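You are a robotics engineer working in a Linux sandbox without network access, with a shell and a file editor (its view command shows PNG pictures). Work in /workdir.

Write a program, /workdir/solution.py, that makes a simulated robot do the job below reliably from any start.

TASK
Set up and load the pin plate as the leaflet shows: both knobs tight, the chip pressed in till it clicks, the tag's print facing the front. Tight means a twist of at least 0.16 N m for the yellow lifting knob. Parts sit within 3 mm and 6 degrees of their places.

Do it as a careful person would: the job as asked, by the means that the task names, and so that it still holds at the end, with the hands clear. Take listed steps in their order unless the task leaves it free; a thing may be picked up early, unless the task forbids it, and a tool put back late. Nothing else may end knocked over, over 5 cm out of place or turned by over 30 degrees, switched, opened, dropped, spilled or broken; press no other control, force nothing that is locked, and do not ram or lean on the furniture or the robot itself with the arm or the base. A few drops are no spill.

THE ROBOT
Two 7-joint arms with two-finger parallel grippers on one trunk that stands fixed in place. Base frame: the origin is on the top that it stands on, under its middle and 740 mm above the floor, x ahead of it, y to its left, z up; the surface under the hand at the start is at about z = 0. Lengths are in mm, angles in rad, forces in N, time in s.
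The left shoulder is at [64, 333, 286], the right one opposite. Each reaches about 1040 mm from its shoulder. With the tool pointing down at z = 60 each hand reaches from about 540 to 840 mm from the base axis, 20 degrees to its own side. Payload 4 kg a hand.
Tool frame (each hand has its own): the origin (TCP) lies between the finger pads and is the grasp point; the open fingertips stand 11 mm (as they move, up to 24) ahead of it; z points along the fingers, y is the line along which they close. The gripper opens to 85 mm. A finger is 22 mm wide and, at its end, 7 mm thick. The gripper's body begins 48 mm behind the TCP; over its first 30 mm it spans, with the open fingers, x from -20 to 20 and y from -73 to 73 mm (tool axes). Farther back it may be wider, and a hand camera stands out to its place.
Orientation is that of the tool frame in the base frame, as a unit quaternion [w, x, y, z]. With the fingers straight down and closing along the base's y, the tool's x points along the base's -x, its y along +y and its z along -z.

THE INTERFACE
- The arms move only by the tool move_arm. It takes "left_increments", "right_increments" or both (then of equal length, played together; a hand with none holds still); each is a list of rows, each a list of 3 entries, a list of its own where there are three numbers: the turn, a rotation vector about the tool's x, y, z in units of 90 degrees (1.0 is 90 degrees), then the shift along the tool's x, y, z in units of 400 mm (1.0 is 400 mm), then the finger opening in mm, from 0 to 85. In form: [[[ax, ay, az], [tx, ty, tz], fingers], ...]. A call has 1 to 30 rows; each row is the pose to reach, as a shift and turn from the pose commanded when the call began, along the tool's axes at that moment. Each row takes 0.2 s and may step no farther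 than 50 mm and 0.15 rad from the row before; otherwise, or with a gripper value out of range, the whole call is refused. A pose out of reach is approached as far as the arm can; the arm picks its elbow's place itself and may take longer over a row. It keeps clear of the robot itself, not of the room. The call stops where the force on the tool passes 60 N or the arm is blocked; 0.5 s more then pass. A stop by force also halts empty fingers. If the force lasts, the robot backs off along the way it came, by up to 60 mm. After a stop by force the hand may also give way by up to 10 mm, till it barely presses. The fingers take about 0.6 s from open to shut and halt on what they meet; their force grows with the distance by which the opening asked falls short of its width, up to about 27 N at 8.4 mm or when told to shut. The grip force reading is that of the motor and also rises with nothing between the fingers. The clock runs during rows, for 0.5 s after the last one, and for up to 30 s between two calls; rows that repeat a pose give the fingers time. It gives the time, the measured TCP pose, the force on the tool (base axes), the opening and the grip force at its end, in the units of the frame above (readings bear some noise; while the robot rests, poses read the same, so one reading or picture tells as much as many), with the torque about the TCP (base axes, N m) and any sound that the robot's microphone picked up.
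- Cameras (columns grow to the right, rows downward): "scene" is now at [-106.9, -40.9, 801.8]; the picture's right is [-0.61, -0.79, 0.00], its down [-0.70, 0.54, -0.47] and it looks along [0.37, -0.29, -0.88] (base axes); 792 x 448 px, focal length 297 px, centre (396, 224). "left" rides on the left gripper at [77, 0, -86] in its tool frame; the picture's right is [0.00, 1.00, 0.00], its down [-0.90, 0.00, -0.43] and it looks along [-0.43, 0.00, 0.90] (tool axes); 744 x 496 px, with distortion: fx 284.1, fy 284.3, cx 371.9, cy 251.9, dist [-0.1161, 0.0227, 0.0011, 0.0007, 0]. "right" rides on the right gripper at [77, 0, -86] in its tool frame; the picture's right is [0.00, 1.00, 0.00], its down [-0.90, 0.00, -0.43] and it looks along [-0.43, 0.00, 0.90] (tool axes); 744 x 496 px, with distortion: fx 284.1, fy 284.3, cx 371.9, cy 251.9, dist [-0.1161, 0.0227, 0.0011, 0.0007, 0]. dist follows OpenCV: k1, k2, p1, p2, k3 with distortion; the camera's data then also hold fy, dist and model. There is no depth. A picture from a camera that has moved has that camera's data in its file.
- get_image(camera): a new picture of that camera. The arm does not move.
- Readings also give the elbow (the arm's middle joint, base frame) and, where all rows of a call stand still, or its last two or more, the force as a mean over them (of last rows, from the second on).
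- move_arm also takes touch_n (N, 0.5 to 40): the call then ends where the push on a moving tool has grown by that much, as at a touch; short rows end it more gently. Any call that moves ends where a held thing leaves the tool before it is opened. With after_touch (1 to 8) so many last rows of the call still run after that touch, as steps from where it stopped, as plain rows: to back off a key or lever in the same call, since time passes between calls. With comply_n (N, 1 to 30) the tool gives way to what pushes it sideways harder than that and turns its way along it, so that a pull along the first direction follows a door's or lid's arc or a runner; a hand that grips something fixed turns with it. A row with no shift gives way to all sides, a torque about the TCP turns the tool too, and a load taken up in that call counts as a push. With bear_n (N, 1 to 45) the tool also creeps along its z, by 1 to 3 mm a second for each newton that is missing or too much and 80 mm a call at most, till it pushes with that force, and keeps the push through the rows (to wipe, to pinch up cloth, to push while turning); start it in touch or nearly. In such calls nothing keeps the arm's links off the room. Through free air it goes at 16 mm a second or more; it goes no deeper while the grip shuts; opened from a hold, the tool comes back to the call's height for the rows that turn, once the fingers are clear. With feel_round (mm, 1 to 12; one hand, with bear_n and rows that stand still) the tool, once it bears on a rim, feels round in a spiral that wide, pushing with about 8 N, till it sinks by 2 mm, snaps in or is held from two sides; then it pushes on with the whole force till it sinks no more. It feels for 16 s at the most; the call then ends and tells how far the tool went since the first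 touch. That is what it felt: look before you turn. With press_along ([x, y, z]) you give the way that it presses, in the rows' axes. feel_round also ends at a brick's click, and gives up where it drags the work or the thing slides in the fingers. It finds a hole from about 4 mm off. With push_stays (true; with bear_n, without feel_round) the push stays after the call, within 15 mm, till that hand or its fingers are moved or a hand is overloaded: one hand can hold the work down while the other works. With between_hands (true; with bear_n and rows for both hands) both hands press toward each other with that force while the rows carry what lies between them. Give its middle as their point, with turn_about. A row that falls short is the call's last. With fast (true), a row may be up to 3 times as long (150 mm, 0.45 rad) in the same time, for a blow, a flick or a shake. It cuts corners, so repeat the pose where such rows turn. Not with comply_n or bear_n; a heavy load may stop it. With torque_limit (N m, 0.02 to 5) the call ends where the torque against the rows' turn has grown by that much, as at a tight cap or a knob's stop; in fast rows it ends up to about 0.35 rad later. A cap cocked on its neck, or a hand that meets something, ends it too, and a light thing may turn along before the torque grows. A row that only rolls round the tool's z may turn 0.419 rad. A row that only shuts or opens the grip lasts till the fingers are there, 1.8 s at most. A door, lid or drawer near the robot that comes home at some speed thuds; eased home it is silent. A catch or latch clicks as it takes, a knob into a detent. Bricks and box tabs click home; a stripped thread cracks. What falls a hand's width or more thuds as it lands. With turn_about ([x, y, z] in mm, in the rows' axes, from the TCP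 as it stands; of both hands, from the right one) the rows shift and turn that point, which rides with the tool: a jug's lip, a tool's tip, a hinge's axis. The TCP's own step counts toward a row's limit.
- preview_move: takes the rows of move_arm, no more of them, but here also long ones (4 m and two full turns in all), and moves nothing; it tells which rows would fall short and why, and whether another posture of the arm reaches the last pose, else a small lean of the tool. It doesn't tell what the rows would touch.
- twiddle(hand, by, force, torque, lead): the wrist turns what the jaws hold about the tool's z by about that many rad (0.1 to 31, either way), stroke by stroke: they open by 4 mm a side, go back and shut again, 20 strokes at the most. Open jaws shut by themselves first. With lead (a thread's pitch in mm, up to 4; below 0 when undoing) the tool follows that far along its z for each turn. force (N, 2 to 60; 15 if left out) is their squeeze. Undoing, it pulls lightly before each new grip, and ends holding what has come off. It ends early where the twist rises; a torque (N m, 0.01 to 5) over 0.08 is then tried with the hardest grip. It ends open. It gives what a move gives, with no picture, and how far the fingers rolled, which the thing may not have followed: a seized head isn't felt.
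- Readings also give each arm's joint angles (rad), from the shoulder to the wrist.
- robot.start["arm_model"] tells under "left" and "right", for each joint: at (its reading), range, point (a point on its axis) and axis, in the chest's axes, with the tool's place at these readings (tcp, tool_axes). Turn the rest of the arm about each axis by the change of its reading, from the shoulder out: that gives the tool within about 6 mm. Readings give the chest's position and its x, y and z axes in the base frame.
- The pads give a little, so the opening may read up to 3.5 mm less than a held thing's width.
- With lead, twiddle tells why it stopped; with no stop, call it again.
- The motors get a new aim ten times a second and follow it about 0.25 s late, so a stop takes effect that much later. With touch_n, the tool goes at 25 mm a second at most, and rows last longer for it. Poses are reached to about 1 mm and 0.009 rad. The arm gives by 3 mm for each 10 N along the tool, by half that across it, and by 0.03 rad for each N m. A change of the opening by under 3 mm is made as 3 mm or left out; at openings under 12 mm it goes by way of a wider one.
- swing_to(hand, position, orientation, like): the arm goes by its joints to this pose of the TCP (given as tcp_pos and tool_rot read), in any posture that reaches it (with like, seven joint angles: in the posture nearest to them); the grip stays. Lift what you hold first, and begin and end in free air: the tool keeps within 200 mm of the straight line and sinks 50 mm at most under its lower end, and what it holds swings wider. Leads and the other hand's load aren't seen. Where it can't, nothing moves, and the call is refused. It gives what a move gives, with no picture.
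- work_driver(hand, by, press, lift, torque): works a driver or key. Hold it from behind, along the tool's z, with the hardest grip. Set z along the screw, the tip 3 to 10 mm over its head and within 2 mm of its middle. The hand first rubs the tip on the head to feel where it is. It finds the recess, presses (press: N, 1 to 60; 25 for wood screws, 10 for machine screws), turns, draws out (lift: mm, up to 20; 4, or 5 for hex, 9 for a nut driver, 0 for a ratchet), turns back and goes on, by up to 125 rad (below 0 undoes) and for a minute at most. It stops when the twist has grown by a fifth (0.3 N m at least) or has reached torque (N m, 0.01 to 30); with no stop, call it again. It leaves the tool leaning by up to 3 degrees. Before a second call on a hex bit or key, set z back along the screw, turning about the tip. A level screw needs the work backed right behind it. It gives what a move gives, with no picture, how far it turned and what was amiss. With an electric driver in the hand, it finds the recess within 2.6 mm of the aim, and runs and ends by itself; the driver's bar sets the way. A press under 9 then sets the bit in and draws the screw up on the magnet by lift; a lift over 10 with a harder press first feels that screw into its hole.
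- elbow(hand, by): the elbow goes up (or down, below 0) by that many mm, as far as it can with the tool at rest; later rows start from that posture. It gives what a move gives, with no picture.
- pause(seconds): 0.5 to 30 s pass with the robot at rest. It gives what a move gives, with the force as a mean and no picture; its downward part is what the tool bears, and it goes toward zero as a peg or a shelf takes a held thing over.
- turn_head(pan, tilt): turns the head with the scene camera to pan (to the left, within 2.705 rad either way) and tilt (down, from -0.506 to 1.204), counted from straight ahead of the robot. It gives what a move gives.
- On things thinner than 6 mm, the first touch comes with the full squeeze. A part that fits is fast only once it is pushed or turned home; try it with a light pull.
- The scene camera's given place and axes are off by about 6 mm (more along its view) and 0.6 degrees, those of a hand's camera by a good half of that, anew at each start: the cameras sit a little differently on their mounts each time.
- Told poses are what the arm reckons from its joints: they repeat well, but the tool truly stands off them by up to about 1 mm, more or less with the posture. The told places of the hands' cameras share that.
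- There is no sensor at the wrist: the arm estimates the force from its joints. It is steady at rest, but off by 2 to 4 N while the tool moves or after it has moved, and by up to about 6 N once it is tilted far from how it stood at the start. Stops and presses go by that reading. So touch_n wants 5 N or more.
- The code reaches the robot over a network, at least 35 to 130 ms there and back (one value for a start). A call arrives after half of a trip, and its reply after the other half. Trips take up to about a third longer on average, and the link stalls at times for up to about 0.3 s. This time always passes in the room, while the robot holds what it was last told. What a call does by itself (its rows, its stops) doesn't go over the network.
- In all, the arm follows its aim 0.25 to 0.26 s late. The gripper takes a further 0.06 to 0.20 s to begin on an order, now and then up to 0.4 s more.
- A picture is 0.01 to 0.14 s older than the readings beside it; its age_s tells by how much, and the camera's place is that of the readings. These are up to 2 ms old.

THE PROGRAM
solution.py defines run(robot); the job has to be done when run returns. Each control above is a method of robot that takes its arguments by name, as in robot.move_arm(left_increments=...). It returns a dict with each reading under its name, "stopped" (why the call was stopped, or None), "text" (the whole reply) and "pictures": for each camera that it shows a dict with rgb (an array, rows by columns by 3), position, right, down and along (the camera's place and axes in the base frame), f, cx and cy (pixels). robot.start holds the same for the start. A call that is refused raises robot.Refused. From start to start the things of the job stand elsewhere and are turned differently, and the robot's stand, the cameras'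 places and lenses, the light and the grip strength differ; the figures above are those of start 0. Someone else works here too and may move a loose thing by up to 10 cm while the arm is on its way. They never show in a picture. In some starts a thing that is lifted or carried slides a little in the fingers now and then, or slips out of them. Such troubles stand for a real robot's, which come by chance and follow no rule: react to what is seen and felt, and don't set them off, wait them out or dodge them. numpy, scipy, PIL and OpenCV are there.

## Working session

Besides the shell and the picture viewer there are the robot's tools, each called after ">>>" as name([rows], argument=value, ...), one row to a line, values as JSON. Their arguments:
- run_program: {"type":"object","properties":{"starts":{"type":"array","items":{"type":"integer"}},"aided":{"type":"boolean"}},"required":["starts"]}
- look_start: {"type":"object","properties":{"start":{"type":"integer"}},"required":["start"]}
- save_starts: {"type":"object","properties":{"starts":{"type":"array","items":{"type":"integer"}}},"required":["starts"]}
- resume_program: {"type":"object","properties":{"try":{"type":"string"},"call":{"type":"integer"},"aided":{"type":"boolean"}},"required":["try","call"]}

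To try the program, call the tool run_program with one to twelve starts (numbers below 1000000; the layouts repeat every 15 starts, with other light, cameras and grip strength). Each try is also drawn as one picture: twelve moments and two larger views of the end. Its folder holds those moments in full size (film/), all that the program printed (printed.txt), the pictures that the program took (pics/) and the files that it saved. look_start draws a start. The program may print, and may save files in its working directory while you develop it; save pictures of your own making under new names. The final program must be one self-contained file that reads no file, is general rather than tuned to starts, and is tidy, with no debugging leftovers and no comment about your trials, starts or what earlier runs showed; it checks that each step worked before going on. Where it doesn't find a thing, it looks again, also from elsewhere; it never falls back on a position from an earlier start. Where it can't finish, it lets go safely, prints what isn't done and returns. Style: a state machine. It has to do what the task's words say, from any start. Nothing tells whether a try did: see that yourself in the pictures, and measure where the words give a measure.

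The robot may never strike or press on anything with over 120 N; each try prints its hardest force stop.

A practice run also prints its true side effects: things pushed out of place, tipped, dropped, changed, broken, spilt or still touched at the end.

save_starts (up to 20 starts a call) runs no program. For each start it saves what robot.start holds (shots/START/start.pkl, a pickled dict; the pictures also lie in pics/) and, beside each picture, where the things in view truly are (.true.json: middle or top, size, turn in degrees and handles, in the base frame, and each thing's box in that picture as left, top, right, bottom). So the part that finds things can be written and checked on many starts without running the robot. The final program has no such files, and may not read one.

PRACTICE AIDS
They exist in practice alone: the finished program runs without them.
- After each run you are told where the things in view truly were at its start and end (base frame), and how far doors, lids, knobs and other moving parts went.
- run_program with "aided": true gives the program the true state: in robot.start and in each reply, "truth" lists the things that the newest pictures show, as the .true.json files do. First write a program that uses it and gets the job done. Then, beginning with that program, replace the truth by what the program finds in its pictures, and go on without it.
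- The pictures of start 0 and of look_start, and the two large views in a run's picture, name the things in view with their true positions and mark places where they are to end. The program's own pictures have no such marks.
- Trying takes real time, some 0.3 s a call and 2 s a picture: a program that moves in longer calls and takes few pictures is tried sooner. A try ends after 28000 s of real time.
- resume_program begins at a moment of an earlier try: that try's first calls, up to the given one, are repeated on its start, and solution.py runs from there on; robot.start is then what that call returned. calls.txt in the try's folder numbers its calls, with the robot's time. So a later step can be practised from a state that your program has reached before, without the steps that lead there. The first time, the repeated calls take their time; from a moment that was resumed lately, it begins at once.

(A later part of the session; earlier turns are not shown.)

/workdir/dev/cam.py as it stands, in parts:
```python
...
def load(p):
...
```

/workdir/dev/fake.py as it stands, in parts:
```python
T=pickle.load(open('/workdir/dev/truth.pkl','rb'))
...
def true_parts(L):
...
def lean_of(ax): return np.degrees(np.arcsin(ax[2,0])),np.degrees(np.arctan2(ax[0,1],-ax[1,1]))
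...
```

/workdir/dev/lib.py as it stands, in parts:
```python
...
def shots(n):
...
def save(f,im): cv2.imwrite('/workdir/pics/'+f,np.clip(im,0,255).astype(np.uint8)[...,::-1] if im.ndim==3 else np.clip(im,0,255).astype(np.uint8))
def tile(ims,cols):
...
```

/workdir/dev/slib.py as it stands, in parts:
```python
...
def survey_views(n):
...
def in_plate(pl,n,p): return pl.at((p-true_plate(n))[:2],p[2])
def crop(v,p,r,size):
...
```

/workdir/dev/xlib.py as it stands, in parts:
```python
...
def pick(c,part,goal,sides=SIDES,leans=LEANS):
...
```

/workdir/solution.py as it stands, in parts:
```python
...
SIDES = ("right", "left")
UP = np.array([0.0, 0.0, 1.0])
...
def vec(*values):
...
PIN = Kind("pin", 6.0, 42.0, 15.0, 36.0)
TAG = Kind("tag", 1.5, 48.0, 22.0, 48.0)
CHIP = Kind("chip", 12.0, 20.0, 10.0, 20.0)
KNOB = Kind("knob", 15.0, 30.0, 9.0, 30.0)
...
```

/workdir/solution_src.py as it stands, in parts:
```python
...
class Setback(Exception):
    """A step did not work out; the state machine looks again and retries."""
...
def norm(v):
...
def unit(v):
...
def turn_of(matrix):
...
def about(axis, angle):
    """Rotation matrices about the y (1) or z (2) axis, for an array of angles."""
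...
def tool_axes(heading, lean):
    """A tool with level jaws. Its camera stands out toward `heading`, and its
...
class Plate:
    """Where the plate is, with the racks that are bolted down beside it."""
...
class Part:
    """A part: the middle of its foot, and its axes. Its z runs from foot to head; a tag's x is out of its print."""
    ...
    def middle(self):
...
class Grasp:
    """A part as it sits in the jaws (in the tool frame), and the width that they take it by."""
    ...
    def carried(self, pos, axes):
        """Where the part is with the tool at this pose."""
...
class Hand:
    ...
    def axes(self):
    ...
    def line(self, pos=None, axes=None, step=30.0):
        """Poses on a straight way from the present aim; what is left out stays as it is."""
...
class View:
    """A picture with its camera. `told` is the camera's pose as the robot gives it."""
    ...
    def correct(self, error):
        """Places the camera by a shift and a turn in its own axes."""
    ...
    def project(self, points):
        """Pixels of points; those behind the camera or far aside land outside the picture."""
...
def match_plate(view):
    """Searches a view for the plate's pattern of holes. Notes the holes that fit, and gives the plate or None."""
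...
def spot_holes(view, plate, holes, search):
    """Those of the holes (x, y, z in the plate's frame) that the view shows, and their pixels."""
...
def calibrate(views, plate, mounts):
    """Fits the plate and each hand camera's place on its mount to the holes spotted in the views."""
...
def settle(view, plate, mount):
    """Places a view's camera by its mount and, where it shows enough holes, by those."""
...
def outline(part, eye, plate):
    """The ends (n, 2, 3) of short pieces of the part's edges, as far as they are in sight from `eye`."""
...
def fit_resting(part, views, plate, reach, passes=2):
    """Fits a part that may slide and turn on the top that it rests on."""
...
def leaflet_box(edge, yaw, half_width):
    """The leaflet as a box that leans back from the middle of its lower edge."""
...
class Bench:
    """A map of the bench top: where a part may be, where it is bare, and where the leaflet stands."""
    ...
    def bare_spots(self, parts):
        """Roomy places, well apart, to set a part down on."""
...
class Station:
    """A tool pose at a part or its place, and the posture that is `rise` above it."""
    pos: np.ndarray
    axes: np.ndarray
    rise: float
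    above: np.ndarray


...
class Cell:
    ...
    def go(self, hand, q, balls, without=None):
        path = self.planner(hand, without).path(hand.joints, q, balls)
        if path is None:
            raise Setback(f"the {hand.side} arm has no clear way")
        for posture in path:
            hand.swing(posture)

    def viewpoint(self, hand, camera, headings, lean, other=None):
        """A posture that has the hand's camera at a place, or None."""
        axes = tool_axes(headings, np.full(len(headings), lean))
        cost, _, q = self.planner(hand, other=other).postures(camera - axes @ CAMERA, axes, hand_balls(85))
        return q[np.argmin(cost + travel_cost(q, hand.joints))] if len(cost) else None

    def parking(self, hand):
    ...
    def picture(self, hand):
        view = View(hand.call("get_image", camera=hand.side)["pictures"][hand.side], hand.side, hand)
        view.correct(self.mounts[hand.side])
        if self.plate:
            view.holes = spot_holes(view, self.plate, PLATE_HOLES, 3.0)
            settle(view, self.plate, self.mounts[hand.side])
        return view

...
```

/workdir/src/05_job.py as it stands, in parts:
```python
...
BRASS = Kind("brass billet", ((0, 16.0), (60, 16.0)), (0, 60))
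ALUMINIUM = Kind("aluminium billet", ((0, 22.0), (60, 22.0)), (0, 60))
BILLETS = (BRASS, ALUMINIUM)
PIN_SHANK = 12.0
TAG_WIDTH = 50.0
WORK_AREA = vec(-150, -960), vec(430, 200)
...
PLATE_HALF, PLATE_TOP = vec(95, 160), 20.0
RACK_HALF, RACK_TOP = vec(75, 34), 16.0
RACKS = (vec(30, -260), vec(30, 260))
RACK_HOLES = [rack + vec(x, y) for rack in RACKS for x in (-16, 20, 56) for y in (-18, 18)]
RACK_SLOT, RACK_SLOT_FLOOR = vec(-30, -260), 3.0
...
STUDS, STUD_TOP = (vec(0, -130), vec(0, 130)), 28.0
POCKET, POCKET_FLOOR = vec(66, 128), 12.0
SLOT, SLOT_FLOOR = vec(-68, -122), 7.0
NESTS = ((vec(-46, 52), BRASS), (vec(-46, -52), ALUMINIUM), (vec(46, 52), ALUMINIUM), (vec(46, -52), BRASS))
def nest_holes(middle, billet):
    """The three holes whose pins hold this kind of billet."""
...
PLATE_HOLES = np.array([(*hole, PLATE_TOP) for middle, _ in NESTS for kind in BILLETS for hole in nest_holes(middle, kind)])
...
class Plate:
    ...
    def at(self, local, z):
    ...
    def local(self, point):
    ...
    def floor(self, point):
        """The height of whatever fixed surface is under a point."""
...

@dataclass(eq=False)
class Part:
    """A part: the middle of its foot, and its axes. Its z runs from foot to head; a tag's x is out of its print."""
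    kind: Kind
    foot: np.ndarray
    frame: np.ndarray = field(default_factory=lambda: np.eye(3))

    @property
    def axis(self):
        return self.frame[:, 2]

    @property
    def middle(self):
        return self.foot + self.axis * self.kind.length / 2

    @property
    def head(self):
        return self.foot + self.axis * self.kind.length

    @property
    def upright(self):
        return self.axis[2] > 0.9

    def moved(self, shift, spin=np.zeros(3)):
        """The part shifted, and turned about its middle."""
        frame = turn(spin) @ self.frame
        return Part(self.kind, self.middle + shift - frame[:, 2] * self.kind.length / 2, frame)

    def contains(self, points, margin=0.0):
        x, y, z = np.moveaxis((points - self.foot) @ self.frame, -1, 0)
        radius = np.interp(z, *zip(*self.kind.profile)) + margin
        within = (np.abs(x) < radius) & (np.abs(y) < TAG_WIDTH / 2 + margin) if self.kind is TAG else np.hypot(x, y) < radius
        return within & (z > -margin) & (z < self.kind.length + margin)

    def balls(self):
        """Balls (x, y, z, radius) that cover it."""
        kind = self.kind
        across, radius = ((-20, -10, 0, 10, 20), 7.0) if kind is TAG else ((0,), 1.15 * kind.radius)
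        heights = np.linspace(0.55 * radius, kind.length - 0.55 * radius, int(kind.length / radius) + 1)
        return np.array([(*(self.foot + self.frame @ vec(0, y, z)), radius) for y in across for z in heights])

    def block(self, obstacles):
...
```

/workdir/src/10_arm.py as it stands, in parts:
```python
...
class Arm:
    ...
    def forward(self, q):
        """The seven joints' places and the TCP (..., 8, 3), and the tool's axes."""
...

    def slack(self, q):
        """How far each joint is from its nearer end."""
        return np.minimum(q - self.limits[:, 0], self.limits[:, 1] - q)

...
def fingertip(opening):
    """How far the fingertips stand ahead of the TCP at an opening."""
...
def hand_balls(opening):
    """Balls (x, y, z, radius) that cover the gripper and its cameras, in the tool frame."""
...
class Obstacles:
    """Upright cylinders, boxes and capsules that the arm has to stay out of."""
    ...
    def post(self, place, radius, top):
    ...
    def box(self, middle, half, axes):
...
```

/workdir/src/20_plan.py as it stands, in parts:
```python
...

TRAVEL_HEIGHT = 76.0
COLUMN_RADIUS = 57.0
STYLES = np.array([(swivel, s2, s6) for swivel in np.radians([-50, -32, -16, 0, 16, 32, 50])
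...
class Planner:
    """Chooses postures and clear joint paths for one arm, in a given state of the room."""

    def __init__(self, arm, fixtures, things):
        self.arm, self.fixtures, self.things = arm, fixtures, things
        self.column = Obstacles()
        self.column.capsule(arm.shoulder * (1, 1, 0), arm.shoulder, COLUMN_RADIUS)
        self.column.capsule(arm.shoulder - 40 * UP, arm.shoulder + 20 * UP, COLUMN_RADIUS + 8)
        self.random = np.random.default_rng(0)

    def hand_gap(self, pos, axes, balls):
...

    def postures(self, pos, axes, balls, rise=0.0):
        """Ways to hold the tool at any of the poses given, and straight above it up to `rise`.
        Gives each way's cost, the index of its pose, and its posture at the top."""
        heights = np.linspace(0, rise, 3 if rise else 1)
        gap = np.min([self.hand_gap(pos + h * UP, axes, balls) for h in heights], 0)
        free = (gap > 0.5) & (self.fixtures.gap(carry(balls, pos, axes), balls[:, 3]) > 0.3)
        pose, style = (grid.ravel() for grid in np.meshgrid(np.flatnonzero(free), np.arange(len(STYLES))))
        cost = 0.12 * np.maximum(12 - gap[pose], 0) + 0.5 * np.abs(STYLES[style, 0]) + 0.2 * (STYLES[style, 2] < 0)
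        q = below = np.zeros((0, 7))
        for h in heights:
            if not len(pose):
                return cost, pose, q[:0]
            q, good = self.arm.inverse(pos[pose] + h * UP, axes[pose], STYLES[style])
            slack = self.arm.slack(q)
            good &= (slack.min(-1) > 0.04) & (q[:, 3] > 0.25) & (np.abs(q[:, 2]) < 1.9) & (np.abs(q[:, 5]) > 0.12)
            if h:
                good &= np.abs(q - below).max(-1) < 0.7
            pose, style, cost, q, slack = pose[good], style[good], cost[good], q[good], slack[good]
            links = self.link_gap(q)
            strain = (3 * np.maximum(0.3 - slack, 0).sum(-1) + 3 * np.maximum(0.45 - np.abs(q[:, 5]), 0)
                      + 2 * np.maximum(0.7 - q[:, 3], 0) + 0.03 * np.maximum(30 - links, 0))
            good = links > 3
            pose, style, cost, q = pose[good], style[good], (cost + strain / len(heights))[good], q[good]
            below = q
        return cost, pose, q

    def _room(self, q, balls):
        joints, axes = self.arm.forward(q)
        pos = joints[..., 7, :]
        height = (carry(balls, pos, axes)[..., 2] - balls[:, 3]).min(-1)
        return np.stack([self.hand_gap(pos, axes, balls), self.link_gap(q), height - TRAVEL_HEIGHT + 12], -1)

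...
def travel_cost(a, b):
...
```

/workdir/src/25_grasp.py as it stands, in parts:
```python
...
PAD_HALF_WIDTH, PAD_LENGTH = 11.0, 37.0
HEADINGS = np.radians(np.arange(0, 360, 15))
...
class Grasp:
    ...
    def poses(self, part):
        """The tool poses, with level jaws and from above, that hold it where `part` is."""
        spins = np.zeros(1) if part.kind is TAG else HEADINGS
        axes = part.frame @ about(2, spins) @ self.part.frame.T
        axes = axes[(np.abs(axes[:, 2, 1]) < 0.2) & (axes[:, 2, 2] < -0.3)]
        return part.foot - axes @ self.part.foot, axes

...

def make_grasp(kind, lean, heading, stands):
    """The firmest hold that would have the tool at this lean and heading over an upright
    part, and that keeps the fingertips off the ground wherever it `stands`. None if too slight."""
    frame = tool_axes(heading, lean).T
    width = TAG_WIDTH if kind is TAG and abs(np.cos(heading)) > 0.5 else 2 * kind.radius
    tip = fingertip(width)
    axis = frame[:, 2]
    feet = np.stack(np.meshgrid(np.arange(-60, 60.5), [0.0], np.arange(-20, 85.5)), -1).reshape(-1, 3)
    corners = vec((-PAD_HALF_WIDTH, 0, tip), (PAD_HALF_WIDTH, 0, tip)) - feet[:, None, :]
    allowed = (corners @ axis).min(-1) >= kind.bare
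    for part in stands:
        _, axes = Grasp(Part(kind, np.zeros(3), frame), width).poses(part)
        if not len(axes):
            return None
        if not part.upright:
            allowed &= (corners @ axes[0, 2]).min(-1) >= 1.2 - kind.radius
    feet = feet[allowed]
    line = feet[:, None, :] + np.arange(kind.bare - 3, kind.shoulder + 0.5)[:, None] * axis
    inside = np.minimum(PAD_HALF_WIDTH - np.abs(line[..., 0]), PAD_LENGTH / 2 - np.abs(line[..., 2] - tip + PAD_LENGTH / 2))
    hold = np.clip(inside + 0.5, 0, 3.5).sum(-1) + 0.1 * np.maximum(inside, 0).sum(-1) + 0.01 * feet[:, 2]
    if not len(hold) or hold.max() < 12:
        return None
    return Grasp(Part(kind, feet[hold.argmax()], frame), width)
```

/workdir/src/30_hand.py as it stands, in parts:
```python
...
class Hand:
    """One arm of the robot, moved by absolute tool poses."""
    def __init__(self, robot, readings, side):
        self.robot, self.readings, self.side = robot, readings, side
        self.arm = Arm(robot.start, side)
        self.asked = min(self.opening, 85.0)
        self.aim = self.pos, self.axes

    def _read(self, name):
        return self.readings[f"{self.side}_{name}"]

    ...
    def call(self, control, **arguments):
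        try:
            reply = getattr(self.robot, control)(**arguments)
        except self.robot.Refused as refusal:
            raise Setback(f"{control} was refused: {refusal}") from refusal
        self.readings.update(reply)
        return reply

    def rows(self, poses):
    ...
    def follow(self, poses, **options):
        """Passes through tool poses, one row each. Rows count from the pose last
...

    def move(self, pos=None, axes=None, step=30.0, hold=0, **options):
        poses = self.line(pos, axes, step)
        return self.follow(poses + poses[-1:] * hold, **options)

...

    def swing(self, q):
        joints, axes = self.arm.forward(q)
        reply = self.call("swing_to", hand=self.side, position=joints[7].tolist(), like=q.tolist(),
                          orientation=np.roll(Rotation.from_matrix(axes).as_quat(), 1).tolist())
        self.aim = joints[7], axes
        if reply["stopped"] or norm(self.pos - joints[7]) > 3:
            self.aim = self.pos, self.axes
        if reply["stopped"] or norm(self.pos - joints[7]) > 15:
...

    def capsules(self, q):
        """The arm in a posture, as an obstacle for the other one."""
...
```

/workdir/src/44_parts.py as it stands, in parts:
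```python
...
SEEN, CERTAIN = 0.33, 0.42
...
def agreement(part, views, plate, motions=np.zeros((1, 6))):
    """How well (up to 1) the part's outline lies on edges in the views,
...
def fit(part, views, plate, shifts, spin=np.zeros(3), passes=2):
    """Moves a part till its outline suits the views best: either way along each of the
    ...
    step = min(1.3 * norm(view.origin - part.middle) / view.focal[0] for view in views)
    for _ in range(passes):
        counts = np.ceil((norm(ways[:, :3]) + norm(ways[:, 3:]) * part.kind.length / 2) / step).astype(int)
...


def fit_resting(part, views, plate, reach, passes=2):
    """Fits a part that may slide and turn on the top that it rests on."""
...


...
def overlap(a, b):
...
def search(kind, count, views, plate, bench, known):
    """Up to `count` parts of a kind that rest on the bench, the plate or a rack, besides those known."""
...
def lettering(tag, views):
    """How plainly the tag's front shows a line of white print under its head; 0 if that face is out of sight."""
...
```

```bash
cd /workdir; cat > dev/t25.py <<'E'
exec(open('/workdir/dev/slib.py').read())
import re
def draw(v,parts,pl,centre,r=45,size=260):
    u=v.project(centre);d=norm(centre-v.origin);s=r*v.focal[0]/d;im=np.ascontiguousarray(crop(v,centre,r,size))
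    for p,col in parts:
        for a,b in (v.project(outline(p,v.origin,pl))-u+s)*size/(2*s): cv2.line(im,tuple(int(x*16) for x in a),tuple(int(x*16) for x in b),col,1,cv2.LINE_AA,4)
    return im
if __name__=='__main__':
  ims=[]
  for run in ['009_start0','011_start15','011_start4','011_start6']:
    S=pickle.load(open('/workdir/runs/%s/shots.pkl'%run,'rb'));o,y,m=pickle.load(open('/workdir/runs/%s/cal.pkl'%run,'rb'));pl=Plate(o,y)
    def view(k):
        tag,side,p,h,t=S[k];h.side=side;return View(p,h,m[side]),h
    for k,s in enumerate(S):
        if not s[0].startswith('prepick'): continue
        kind={'pin':PIN,'chip':CHIP,'knob':KNOB,'tag':TAG}[s[0].split()[1]]
        n=int(run.split('start')[1])%15;hp=S[k+2][3].pos
        p=min((q for q in true_parts(T[n]) if q.kind is kind),key=lambda q:norm(q.middle-hp));p=Part(kind,in_plate(pl,n,p.foot),p.frame)
        (v0,_),(v1,_),(v2,h2),(v4,h4)=view(k),view(k+1),view(k+2),view(k+4)
        a,sa=fit_resting(p,[v0],pl,7);b,sb=fit_resting(a,[v1],pl,3);c,sc=fit_resting(a,[v0,v1],pl,3)
        g,sg=fit(c,[v2],pl,[3*np.cross(h2.axes[:,1],UP),1.5*h2.axes[:,1]])
        G=Grasp(Part(kind,h2.axes.T@(g.foot-h2.pos),h2.axes.T@g.frame),0);e=G.carried(h4.pos,h4.axes)
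        f,sf=fit(e,[v4],pl,[8*UP],.15*h4.axes[:,1])
        print(run,k,kind.name,'lean%.0f'%lean_of(h2.axes)[0],'above %.2f'%sa,(a.middle-p.middle)[:2],'near %.2f'%sb,(b.middle-p.middle)[:2],'both',(c.middle-p.middle)[:2],'grip %.2f'%sg,((g.middle-c.middle)@h2.axes)[:2],'y %.2f'%G.part.middle[1],'held %.2f'%sf,'%.1f'%(f.middle-e.middle)[2],'%.1fdeg'%np.degrees(turn_of(f.frame@e.frame.T)@h4.axes[:,1]))
        ims+=[draw(v1,[(b,(255,0,255))],pl,b.middle,38,200),draw(v4,[(f,(255,0,255))],pl,f.middle,38,200)]
  save('m.png',tile(ims,8))
E
OPENBLAS_NUM_THREADS=1 python3 dev/t25.py
```

```text
009_start0 7 pin lean12 above 0.54 [-0.66  0.  ] near 0.54 [-0.81  0.15] both [-0.66  0.15] grip 0.33 [-0.15 -1.  ] y -0.92 held 0.21 -8.1 -9.0deg
009_start0 15 pin lean-0 above 0.54 [-0.22  0.22] near 0.56 [-0.82  0.52] both [-0.67  0.37] grip 0.37 [0.   0.13] y 0.55 held 0.31 0.7 -1.4deg
009_start0 23 pin lean-24 above 0.55 [-0.58  0.  ] near 0.52 [-0.88 -0.15] both [-0.73  0.  ] grip 0.29 [-1.03 -0.88] y -1.31 held 0.17 0.0 -1.1deg
009_start0 31 pin lean-24 above 0.57 [-0.19  0.19] near 0.59 [-0.19  0.04] both [-0.19  0.04] grip 0.41 [-0.23  0.  ] y -0.34 held 0.47 0.0 -1.1deg
009_start0 39 pin lean-24 above 0.57 [-0.39 -0.19] near 0.60 [-0.39 -0.19] both [-0.39 -0.19] grip 0.46 [ 0.46 -0.75] y -0.76 held 0.37 -3.1 -2.9deg
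009_start0 47 pin lean-24 above 0.54 [-0.39  0.  ] near 0.51 [-0.99 -0.15] both [-0.54 -0.15] grip 0.25 [-0.57 -1.12] y -1.38 held 0.13 6.7 2.1deg
011_start15 7 chip lean0 above 0.61 [-0.66 -0.22] near 0.62 [-0.06 -0.22] both [-0.21 -0.22] grip 0.49 [-0.15 -1.35] y -0.38 held 0.40 -0.9 5.7deg
011_start15 17 knob lean-0 above 0.51 [ 0.66 -0.22] near 0.46 [ 1.26 -1.27] both [ 0.66 -0.37] grip 0.38 [-1.62 -0.  ] y 0.15 held 0.46 -0.6 -4.3deg
011_start15 27 tag lean36 above 0.58 [ 0.   -0.44] near 0.67 [ 0.56 -0.44] both [ 0.38 -0.44] grip 0.56 [0.49 1.3 ] y 1.31 held 0.66 0.9 0.0deg
011_start15 36 knob lean0 above 0.50 [ 0.44 -1.31] near 0.47 [ 0.44 -1.61] both [ 0.44 -1.61] grip 0.45 [-1.95 -0.3 ] y -0.11 held 0.44 -0.1 -4.3deg
011_start4 7 chip lean0 above 0.61 [-0.66  0.22] near 0.61 [-1.08 -0.14] both [-0.84  0.04] grip 0.48 [0. 0.] y 0.43 held 0.47 0.0 -2.0deg
011_start4 17 knob lean-0 above 0.50 [-0.44  0.  ] near 0.45 [-0.14 -0.3 ] both [-0.29 -0.15] grip 0.41 [-0.75  1.35] y 1.98 held 0.45 -0.3 1.6deg
011_start4 28 tag lean36 above 0.59 [-0.44  0.22] near 0.69 [-0.44  0.22] both [-0.59  0.22] grip 0.59 [-0.1  -1.62] y -0.84 held 0.65 -8.6 0.9deg
011_start6 7 chip lean0 above 0.59 [0.44 0.22] near 0.61 [-0.16  0.22] both [0.02 0.22] grip 0.44 [ 0.3  -0.85] y -0.36 held 0.51 0.6 -2.0deg
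011_start6 17 knob lean0 above 0.48 [ 0.88 -0.22] near 0.46 [ 0.28 -0.82] both [ 0.28 -0.82] grip 0.48 [-1.95 -1.15] y -0.63 held 0.49 -1.2 4.3deg
011_start6 28 tag lean36 above 0.60 [-0.22 -0.22] near 0.62 [-0.03 -0.41] both [-0.03 -0.41] grip 0.62 [-0.12  1.  ] y 0.77 held 0.63 -8.9 0.4deg
```

View /workdir/pics/m.png

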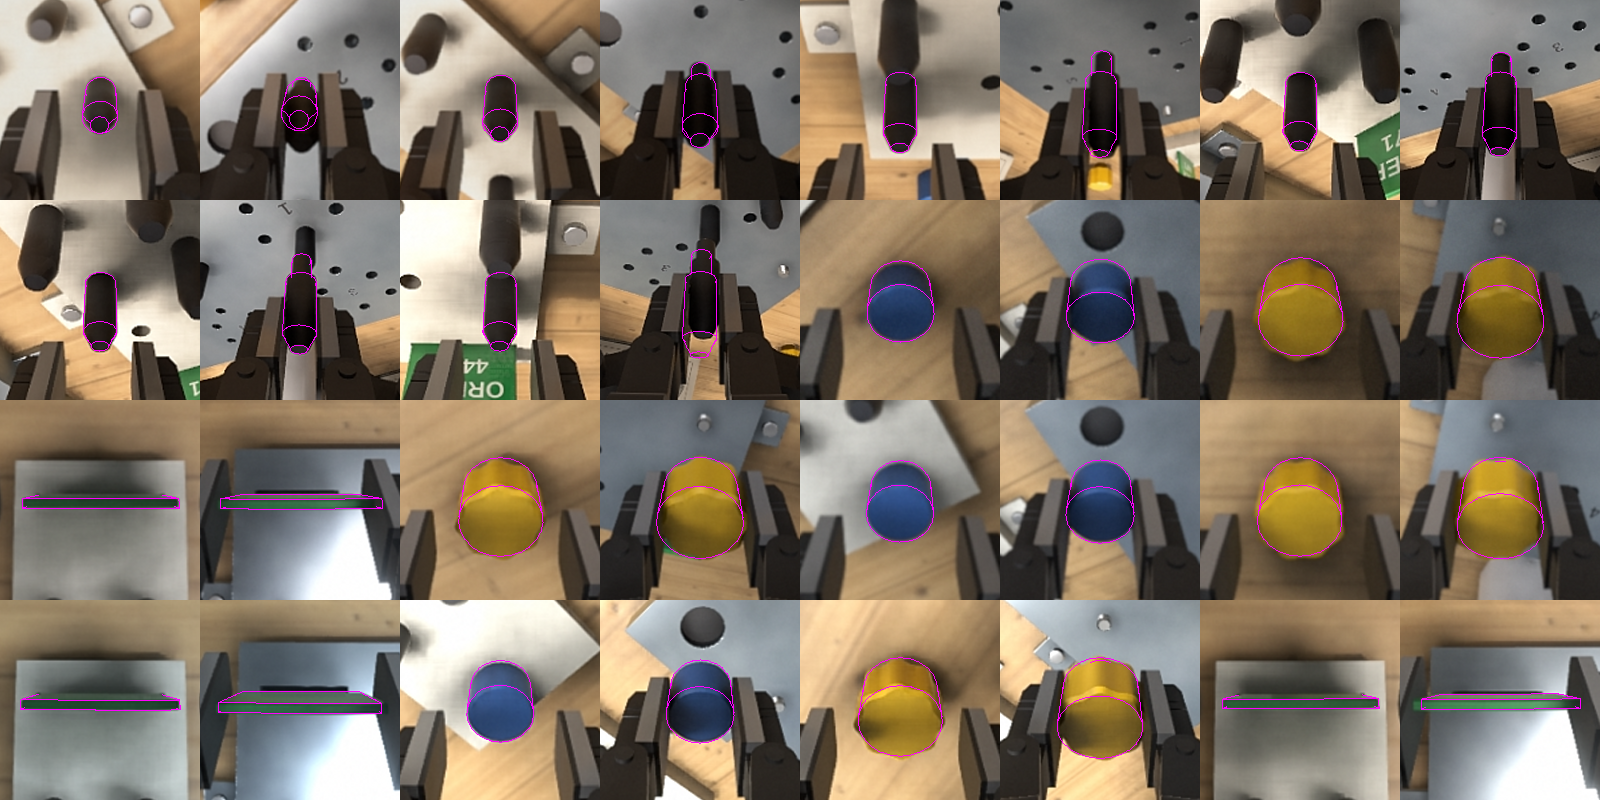

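```bash
cd /workdir; python3 - <<'E'
s=open('src/44_parts.py').read()
old=s[s.index("    for _ in range(passes):"):s.index("def fit_resting")]
new='''    for last in np.arange(passes) == 1:
        counts = np.ceil((norm(ways[:, :3]) + norm(ways[:, 3:]) * part.kind.length / 2) / step).astype(int)
        shares = itertools.product(*(np.arange(-count, count + 1) / max(count, 1) for count in counts))
        motions = np.array(list(shares)) @ ways
        scores = agreement(part, views, plate, motions)
        weights = np.maximum(scores - scores.max() + 0.08 * last + 1e-9, 0)
        part = part.moved(*np.average(motions, 0, weights).reshape(2, 3))
        ways, step = 2.5 * ways / np.maximum(counts, 2.5)[:, None], step / 2.5
    return part, scores.max()


'''
s=s.replace(old,new)
s+='''def read_tag(tag, views):
    """The tag with its frame set by its print, as far as the views show that."""
    turns = [about(2, a) @ about(0, b) for a in (0, np.pi) for b in np.arange(4) * np.pi / 2]
    variants = [tag.moved(np.zeros(3), tag.frame @ turn_of(t)) for t in turns]
    scores = [lettering(variant, views) for variant in variants]
    if max(scores) > max(scores[0], 0.03) + 0.05:
        return variants[np.argmax(scores)]
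    return variants[4] if tag.frame[2, 0] > 0.9 and scores[0] < 0.05 else tag


'''
open('src/44_parts.py','w').write(s)

s=open('src/05_job.py').read()
s=s.replace("POCKET, POCKET_FLOOR = vec(66, 128), 12.0","POCKET, POCKET_FLOOR = vec(66, 128), 12.5")
s=s.rstrip()+'''


@dataclass(eq=False)
class Goal:
    """A place for a part. The fingertips stay above `ground` there. A part that has yet to be
    pressed or screwed home stands `proud` of its place. Step 0 is only a halt on the way."""
    step: int
    place: Part
    ground: float
    proud: float = 0.0
    part: Part = None
    done: bool = False

    @property
    def entry(self):
        return self.place.moved(self.proud * UP)


def standing(kind, plate, local, z):
    return Part(kind, plate.at(local, z), about(2, plate.yaw))


def leaflet_goals(plate):
    top, pin_foot = plate.origin[2] + PLATE_TOP, PLATE_TOP - PIN_SHANK
    goals = [Goal(1, standing(PIN, plate, hole, pin_foot), top) for nest in NESTS for hole in nest_holes(*nest)]
    goals += [Goal(2, standing(TAG, plate, SLOT, SLOT_FLOOR), top)]
    goals += [Goal(2, standing(CHIP, plate, POCKET, POCKET_FLOOR), top, 6.0)]
    goals += [Goal(2, standing(KNOB, plate, stud, PLATE_TOP), top + 8, STUD_TOP - PLATE_TOP) for stud in STUDS]
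    goals += [Goal(3, standing(kind, plate, middle, PLATE_TOP), top - PIN_SHANK + PIN.length) for middle, kind in NESTS]
    return goals


def rack_places(plate):
    top = plate.origin[2] + RACK_TOP
    places = [Goal(0, standing(PIN, plate, hole, RACK_TOP - PIN_SHANK), top) for hole in RACK_HOLES]
    return places + [Goal(0, standing(TAG, plate, RACK_SLOT, RACK_SLOT_FLOOR), top)]


'''
open('src/05_job.py','w').write(s)

s=open('src/10_arm.py').read()
s=s.replace('''    def slack(self, q):''','''    def rolled(self, q, angle):
        """Postures with the tool rolled about its own z."""
        return q + np.eye(7)[6] * self.sign[6] * angle

    def slack(self, q):''')
open('src/10_arm.py','w').write(s)

s=open('src/20_plan.py').read()
s=s.replace("TRAVEL_HEIGHT = 76.0\n","")
s=s.replace('''    def __init__(self, arm, fixtures, things):
        self.arm, self.fixtures, self.things = arm, fixtures, things''','''    def __init__(self, arm, fixtures, things, travel_height):
        self.arm, self.fixtures, self.things, self.travel_height = arm, fixtures, things, travel_height''')
s=s.replace("height - TRAVEL_HEIGHT + 12","height - self.travel_height + 12")
s=s.replace('''    def postures(self, pos, axes, balls, rise=0.0):
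        """Ways to hold the tool at any of the poses given, and straight above it up to `rise`.
        Gives each way's cost, the index of its pose, and its posture at the top."""
        heights = np.linspace(0, rise, 3 if rise else 1)
        gap = np.min([self.hand_gap(pos + h * UP, axes, balls) for h in heights], 0)
''','''    def postures(self, pos, axes, balls, rise=0.0, roll=0.0):
        """Ways to hold the tool at any of the poses given, to `roll` it there, and to lift it straight
        up by `rise`. Gives each way's cost, the index of its pose, and its posture at the top."""
        heights = np.linspace(0, rise, 3 if rise else 1)
        gaps = [self.hand_gap(pos + h * UP, axes, balls) for h in np.linspace(0, rise, 6 if rise else 1)]
        gaps += [self.hand_gap(pos, axes @ about(2, angle), balls) - 5 for angle in np.linspace(0, roll, 13 if roll else 0)]
        gap = np.min(gaps, 0)
''')
s=s.replace('''            slack = self.arm.slack(q)
''','''            slack = np.minimum(self.arm.slack(q), self.arm.slack(self.arm.rolled(q, roll)))
''')
open('src/20_plan.py','w').write(s)

s=open('src/25_grasp.py').read()
a=s.index('def make_grasp')
s=s[:a]+'''def make_grasp(kind, lean, heading, stands):
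    """The firmest hold that would have the tool at this lean and heading over an upright part.
    In each of the `stands` (part, ground) the fingertips stay above the ground. None if too slight."""
    frame = tool_axes(heading, lean).T
    width = TAG_WIDTH if kind is TAG else 2 * kind.radius
    tip = fingertip(width)
    feet = np.stack(np.meshgrid(np.arange(-60, 60.5), [0.0], np.arange(-40, 85.5)), -1).reshape(-1, 3)
    for part, ground in stands:
        _, axes = Grasp(Part(kind, np.zeros(3), frame), width).poses(part)
        if not len(axes):
            return None
        corners = vec((-PAD_HALF_WIDTH, 0, tip), (PAD_HALF_WIDTH, 0, tip)) - feet[:, None, :]
        feet = feet[(corners @ axes[0, 2]).min(-1) + part.foot[2] >= ground + (2.9 if abs(part.axis[2]) > 0.9 else 1.2)]
    line = feet[:, None, :] + np.arange(kind.body[0], kind.body[1] + 0.5)[:, None] * frame[:, 2]
    inside = np.minimum(PAD_HALF_WIDTH - np.abs(line[..., 0]), PAD_LENGTH / 2 - np.abs(line[..., 2] - tip + PAD_LENGTH / 2))
    hold = np.clip(inside + 0.5, 0, 3.5).sum(-1) + 0.1 * np.maximum(inside, 0).sum(-1) + 0.01 * line[..., 2].mean(-1)
    hold[line[..., 2].min(-1) < -25] = 0
    if not len(hold) or hold.max() < 12:
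        return None
    return Grasp(Part(kind, feet[hold.argmax()], frame), width)


'''
s=s.replace('''        axes = axes[(np.abs(axes[:, 2, 1]) < 0.2) & (axes[:, 2, 2] < -0.3)]''','''        axes = axes[(np.abs(axes[:, 2, 1]) < 0.2) & (axes[:, 2, 2] < -0.45)]''')
open('src/25_grasp.py','w').write(s)

s=open('src/30_hand.py').read()
s=s.replace('''        self.aim = self.pos, self.axes

    def _read''','''        self.aim = self.pos, self.axes
        self.heard = ""

    def _read''')
s=s.replace('''        self.readings.update(reply)
''','''        self.readings.update(reply)
        self.heard += str(reply.get("heard", ""))
''')
old=s[s.index('    def move(self'):s.index('    def swing(')]
new='''    def move(self, pos=None, axes=None, step=30.0):
        self._expect_no_stop(self.follow(self.line(pos, axes, step)))

    def touch(self, pos, axes=None, force=8.0):
        """Goes gently toward a pose. True if it met something on the way."""
        reply = self.follow(self.line(pos, axes, 4.0), touch_n=force)
        if "row's line" in (reply["stopped"] or ""):
            return True
        self._expect_no_stop(reply)
        return False

    def bear_down(self, force, rows, **options):
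        """Presses straight down for some rows. Gives why the call stopped, if it did."""
        down = (self.aim[1].T @ -UP).tolist()
        return self.follow([self.aim] * rows, bear_n=force, press_along=down, **options)["stopped"]

    def rolling(self, angle, sink=0.0):
        """Poses that roll an upright tool clockwise as seen from above, and lower it by `sink`."""
        pos, axes = self.aim
        shares = np.linspace(0, 1, int(abs(angle) / 0.4) + 2)[1:]
        return [(pos - share * sink * UP, axes @ about(2, share * angle)) for share in shares]

    def roll(self, angle, sink=0.0):
        self._expect_no_stop(self.follow(self.rolling(angle, sink)))

    def can_roll(self, angle):
        reply = self.robot.preview_move(**{f"{self.side}_increments": self.rows(self.rolling(angle))})
        return "every row is in reach" in reply["text"]

    def grip(self, opening):
        self.asked = float(np.clip(opening, 0, 85))
        self.follow([self.aim] * 2)

    def _expect_no_stop(self, reply):
        if reply["stopped"] or "out of reach" in reply["text"]:
            raise Setback(f"the {self.side} arm fell short: {reply['stopped'] or 'out of reach'}")

'''
s=s.replace(old,new)
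open('src/30_hand.py','w').write(s)
E
cat > src/50_cell.py <<'E'
# ------------------------------------------- the robot, and what it knows

CAMERA = vec(77, 0, -86)
# A camera's place, and the tool's heading and lean in degrees.
PARKING = {"right": ((330, -760, 400), 300, 0), "left": ((330, 160, 400), 180, 0)}
LOOKOUTS = {
    "right": (((80, -660, 400), 180, 5), ((50, -570, 380), 250, 0), ((340, -400, 330), 350, 0),
              ((350, -230, 330), 20, -10), ((330, -480, 250), 300, -10), ((290, -700, 390), 330, 0)),
    "left": (((130, -110, 380), 180, 5), ((230, -280, 300), 230, 20), ((310, -60, 390), 330, 5)),
}
LEANS = np.radians(np.arange(-180, 180, 11.25))
STROKE = np.pi


@dataclass
class Station:
    """A tool pose at a part or its place, and the posture that is `rise` above it."""
    cost: float
    hand: Hand
    pos: np.ndarray
    axes: np.ndarray
    rise: float
    above: np.ndarray

    def cost_from(self, q):
        return self.cost + travel_cost(q, self.above)


@dataclass
class Transfer:
    """One hand's way to take a part to a goal in one grip."""
    cost: float
    part: Part
    goal: Goal
    grasp: Grasp
    opening: float
    pick: Station
    place: Station


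class Cell:
    """The two arms, and the room as last seen."""

    def __init__(self, robot):
        self.readings = dict(robot.start)
        self.hands = {side: Hand(robot, self.readings, side) for side in SIDES}
        self.mounts = {side: np.zeros(6) for side in SIDES}
        self.plate, self.bench = None, None
        self.parts = []
        self.random = np.random.default_rng(0)
        self.parking = {side: self.viewpoint(hand, *PARKING[side], alone=True) for side, hand in self.hands.items()}

    def partner(self, hand):
        return self.hands[SIDES[1 - SIDES.index(hand.side)]]

    @property
    def travel_height(self):
        return max([76.0] + [max(part.head[2], part.foot[2]) + 14 for part in self.parts])

    def planner(self, hand, without=None, other=None):
        """A planner for one arm, with the other arm in the posture `other`."""
        fixtures, things = Obstacles(), Obstacles()
        fixtures.box((70, 0, -50), (360, 1000, 50), np.eye(3))
        # The robot's mast and head, the wall, and the neighbouring job.
        things.post((0, 0), 52, 85)
        things.box((15, 0, 95), (68, 35, 22), np.eye(3))
        things.capsule((0, 0, 100), (-150, 0, 740), 35)
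        things.capsule((-130, 0, 790), (-130, 0, 790), 110)
        things.box((-390, 0, 500), (100, 1500, 1000), np.eye(3))
        things.box((70, 600, 0), (360, 600 - WORK_AREA[1][1], 150), np.eye(3))
        # Until the leaflet is found, the whole back of the bench is kept clear for it.
        things.box(*leaflet_box(*(self.bench and self.bench.leaflet or (vec(30, -400, 0), 0.0, 500))))
        if self.plate:
            blocks = [((0, 0), PLATE_HALF, PLATE_TOP), ((0, 0), (10, 182), 8)]
            blocks += [(stud, (4, 4), STUD_TOP) for stud in STUDS]
            blocks += [(rack, half, top) for rack in RACKS for half, top in ((RACK_HALF, RACK_TOP), ((9, 52), 8))]
            for middle, half, top in blocks:
                fixtures.box(self.plate.at(middle, 0), (*half, top), about(2, self.plate.yaw))
        for part in self.parts:
            if part is not without:
                part.block(things)
        if other is not None:
            for capsule in self.partner(hand).capsules(other):
                things.capsule(*capsule)
        return Planner(hand.arm, fixtures, things, self.travel_height)

    # ---- going places

    def go(self, hand, q, balls, without=None):
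        path = self.planner(hand, without, self.partner(hand).joints).path(hand.joints, q, balls)
        if path is None:
            raise Setback(f"the {hand.side} arm has no clear way")
        for posture in path:
            hand.swing(posture)

    def viewpoint(self, hand, camera, heading, lean, alone=False):
        """A posture that has the hand's camera at a place, or None."""
        axes = tool_axes(np.radians(heading + vec(-10, 0, 10)), np.radians(np.full(3, lean)))
        planner = self.planner(hand, other=None if alone else self.partner(hand).joints)
        cost, _, q = planner.postures(vec(*camera) - axes @ CAMERA, axes, hand_balls(85))
        return q[np.argmin(cost + travel_cost(q, hand.joints))] if len(cost) else None

    def park(self, hand):
        q = self.parking[hand.side]
        if norm(hand.arm.forward(q)[0][7] - hand.pos) > 10:
            self.go(hand, q, hand_balls(hand.opening))

    def arrive(self, station, opening):
        """Brings an empty hand over a station, with the other arm out of the way."""
        hand = station.hand
        self.park(self.partner(hand))
        hand.grip(opening)
        self.go(hand, station.above, hand_balls(opening))

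    # ---- looking

    def picture(self, hand):
        """A view with its camera where the arm reckons it, so that what it shows is right for that arm."""
        return View(hand.call("get_image", camera=hand.side)["pictures"][hand.side], hand, self.mounts[hand.side])

    def anchor(self, view):
        """Places a view's camera by those of the plate's holes that no part hides."""
        holes = self.plate.at(PLATE_HOLES[:, :2], PLATE_HOLES[:, 2])
        sight = holes + unit(view.origin - holes) * np.arange(0, 140, 5)[:, None, None]
        hidden = np.zeros(len(holes), bool)
        for part in self.parts:
            hidden |= part.contains(sight, 7).any(0)
        view.holes = spot_holes(view, self.plate, PLATE_HOLES[~hidden], 3.0)
        settle(view, self.plate, self.mounts[view.side])
        return view

    def bias(self, hand, point):
        """How far the arm's own reckoning of a point on the plate is off, as its camera shows."""
        view = self.picture(hand)
        origin, axes = view.origin, view.axes
        self.anchor(view)
        return origin + axes @ view.axes.T @ (point - view.origin) - point

    def look_around(self, stray):
        """Views of the whole work area, from places up to `stray` away from the usual lookouts."""
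        views = []
        for side in SIDES:
            hand = self.hands[side]
            self.park(self.partner(hand))
            hand.grip(85)
            for camera, heading, lean in LOOKOUTS[side]:
                away = stray * self.random.uniform(-1, 1, (6, 4)) * np.linspace(1, 0, 6)[:, None]
                options = (self.viewpoint(hand, camera + off[:3] * (1, 1, 0.4), heading + 0.6 * off[3], lean) for off in away)
                q = next((q for q in options if q is not None), None)
                if q is not None:
                    self.go(hand, q, hand_balls(85))
                    views.append(self.picture(hand))
        if not self.plate:
            self._find_plate(views)
        for view in views:
            view.correct(self.mounts[view.side])
            self.anchor(view)
        self.bench = Bench(views, self.plate, [np.zeros(3), self.hands["right"].arm.root])
        return views

    def _find_plate(self, views):
        matches = [(match_plate(view), len(view.holes[0])) for view in views]
        plate, holes = max(matches, key=lambda match: match[1], default=(None, 0))
        if not holes:
            raise Setback("the plate is not in sight")
        plate, mounts = calibrate(views, plate, self.mounts)
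        for view in views:
            view.correct(mounts[view.side])
            view.holes = spot_holes(view, plate, PLATE_HOLES, 3.0)
        if min(sum(len(view.holes[0]) for view in views if view.side == side) for side in SIDES) < 30:
            raise Setback("too few of the plate's holes are in sight")
        self.plate, self.mounts = calibrate(views, plate, mounts)

    # ---- planning the work

    def stations(self, hand, part, pos, axes, balls, rise, roll=0.0):
        """The ways to have a hand at any of these poses at a part, with the other arm parked."""
        planner = self.planner(hand, part, self.parking[self.partner(hand).side])
        return [Station(cost, hand, pos[pose], axes[pose], rise, q)
                for cost, pose, q in zip(*planner.postures(pos, axes, balls, rise, roll))]

    def upright_station(self, part, pos, opening, roll=0.0):
        """The easiest way to have either tool point straight down at a position over a part."""
        axes = tool_axes(HEADINGS, np.zeros(len(HEADINGS)))
        rise = self.travel_height + 4 + fingertip(opening) - pos[2]
        options = [station for hand in self.hands.values()
                   for station in self.stations(hand, part, np.tile(pos, (len(axes), 1)), axes, hand_balls(opening), rise, roll)]
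        if not options:
            raise Setback(f"neither hand can get at the {part.kind.name}")
        return min(options, key=lambda station: station.cost_from(station.hand.joints))

    def holding(self, hand, part, grasp, opening, spot, roll=0.0):
        """The stations at which a hand would hold the part at a spot."""
        balls = np.r_[hand_balls(opening), hand_balls(grasp.width)]
        lowest = (spot.balls()[:, 2] - spot.balls()[:, 3]).min()
        return self.stations(hand, part, *grasp.poses(spot), balls, self.travel_height + 2 - lowest, roll)

    def plan(self, part, goal):
        """The easiest transfer of a part to a goal in one grip, or None."""
        screwed = part.kind is KNOB and goal.step > 0
        stands = (part, self.plate.floor(part.middle)), (goal.entry.moved(-goal.proud * (not screwed) * UP), goal.ground)
        grasps = [make_grasp(part.kind, lean, heading, stands)
                  for lean in ([0.0] if screwed else LEANS) for heading in ((0, np.pi) if part.kind is TAG else (0,))]
        options = []
        for play in (12, 6):
            for hand, grasp in itertools.product(self.hands.values(), filter(None, grasps)):
                opening = grasp.width + play
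                picks = self.holding(hand, part, grasp, opening, part)
                places = picks and self.holding(hand, part, grasp, opening, goal.entry, screwed * STROKE / 2)
                if not places:
                    continue
                leans = vec(picks[0].axes[2, 0], places[0].axes[2, 0])
                costs = (np.array([pick.cost_from(hand.joints) for pick in picks])[:, None] + [place.cost for place in places]
                         + travel_cost(np.array([pick.above for pick in picks])[:, None], np.array([place.above for place in places]))
                         + 0.6 * np.abs(leans).sum() + 1.5 * max(-leans[0], 0))
                i, j = np.unravel_index(costs.argmin(), costs.shape)
                options.append(Transfer(costs[i, j], part, goal, grasp, opening, picks[i], places[j]))
            if options:
                return min(options, key=lambda transfer: transfer.cost)
        return None

    def halts(self, part, frames):
        """Free places where a part can be left in any of these frames, those best in reach first."""
        kind, root = part.kind, self.hands["right"].arm.root
        others = [other for other in self.parts if other is not part]
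        spots = sorted(self.bench.bare_spots(others), key=lambda spot: abs(norm(spot - root) - 330) + 0.6 * abs(spot[0] - 260))
        for spot, frame in itertools.product(spots[:6], frames):
            height = kind.length / 2 if abs(frame[2, 2]) > 0.9 else kind.radius
            yield Goal(0, Part(kind, spot + height * UP - frame[:, 2] * kind.length / 2, frame), spot[2])

    def relay(self, part, goal):
        """The first of several transfers that bring a part to a goal which one grip cannot, or None."""
        racks = [rack for rack in rack_places(self.plate)
                 if rack.place.kind is part.kind and not any(overlap(rack.place, other) for other in self.parts)]
        upright = racks if part.kind in (PIN, TAG) else self.halts(part, [np.eye(3)])
        lying = self.halts(part, about(2, np.arange(4) * np.pi / 2) @ about(1, -np.pi / 2))
        for halt in itertools.chain(upright if part.axis[2] > -0.9 else (), lying):
            first = self.plan(part, halt)
            if first and self._would_plan(part, halt.place, goal):
                return first
        return None

    def _would_plan(self, part, moved, goal):
        parts = self.parts
        self.parts = [moved if other is part else other for other in parts]
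        transfer = self.plan(moved, goal)
        self.parts = parts
        return transfer


E
cat > src/60_job.py <<'E'
# ------------------------------------------------------- the state machine

MOST_SETBACKS, MOST_TRANSFERS = 14, 60
PITCH = 1.25
# Well over the 0.16 N m asked for, as the wrist's torque reading is rough.
TIGHT = 0.33


class Job:
    """Each state is a method that returns the next state; a Setback leads to `recover`."""

    def __init__(self, robot):
        self.cell = Cell(robot)
        self.goals = []
        self.goal = self.transfer = None
        self.held = False
        self.setbacks = self.fruitless = self.transfers = 0

    def run(self):
        state = self.survey
        while state:
            try:
                state = state()
            except Setback as setback:
                print(f"{state.__name__}: {setback}")
                self.setbacks += 1
                self.fruitless += 1
                state = self.recover if self.setbacks <= MOST_SETBACKS + 2 else None
        self.report()

    def report(self):
        for goal in self.goals:
            if not goal.done:
                x, y = self.cell.plate.local(goal.place.foot)
                print(f"Not done: the {goal.place.kind.name} at ({x:.0f}, {y:.0f}) on the plate.")
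        if not self.goals:
            print("Nothing is done: the plate was not found.")
        elif all(goal.done for goal in self.goals):
            print("The pin plate is set up and loaded.")

    # ---- taking stock

    def survey(self):
        """Looks at everything afresh; after setbacks in a row, from other places."""
        cell = self.cell
        views = cell.look_around(70.0 * (self.fruitless > 1))
        if not self.goals:
            root = cell.hands["right"].arm.root
            self.goals = sorted(leaflet_goals(cell.plate), key=lambda goal: (goal.step, norm(goal.place.foot - root)))
        loose, cell.parts = self.loose(), []
        for part in loose:
            found, score = fit_resting(part, views, cell.plate, 2)
            if score > CERTAIN and not part.upright:
                cell.parts.append(found)
        for goal in self.goals:
            self._review(goal, views)
        for rack in rack_places(cell.plate):
            if fit_resting(rack.place, views, cell.plate, 1.5)[1] > SEEN and not self._taken(rack.place):
                cell.parts.append(read_tag(rack.place, views) if rack.place.kind is TAG else rack.place)
        for kind in (*BILLETS, KNOB, CHIP, TAG, PIN):
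            missing = sum(goal.place.kind is kind for goal in self.goals) - sum(part.kind is kind for part in cell.parts)
            if missing > 0:
                found = search(kind, missing, views, cell.plate, cell.bench, cell.parts)
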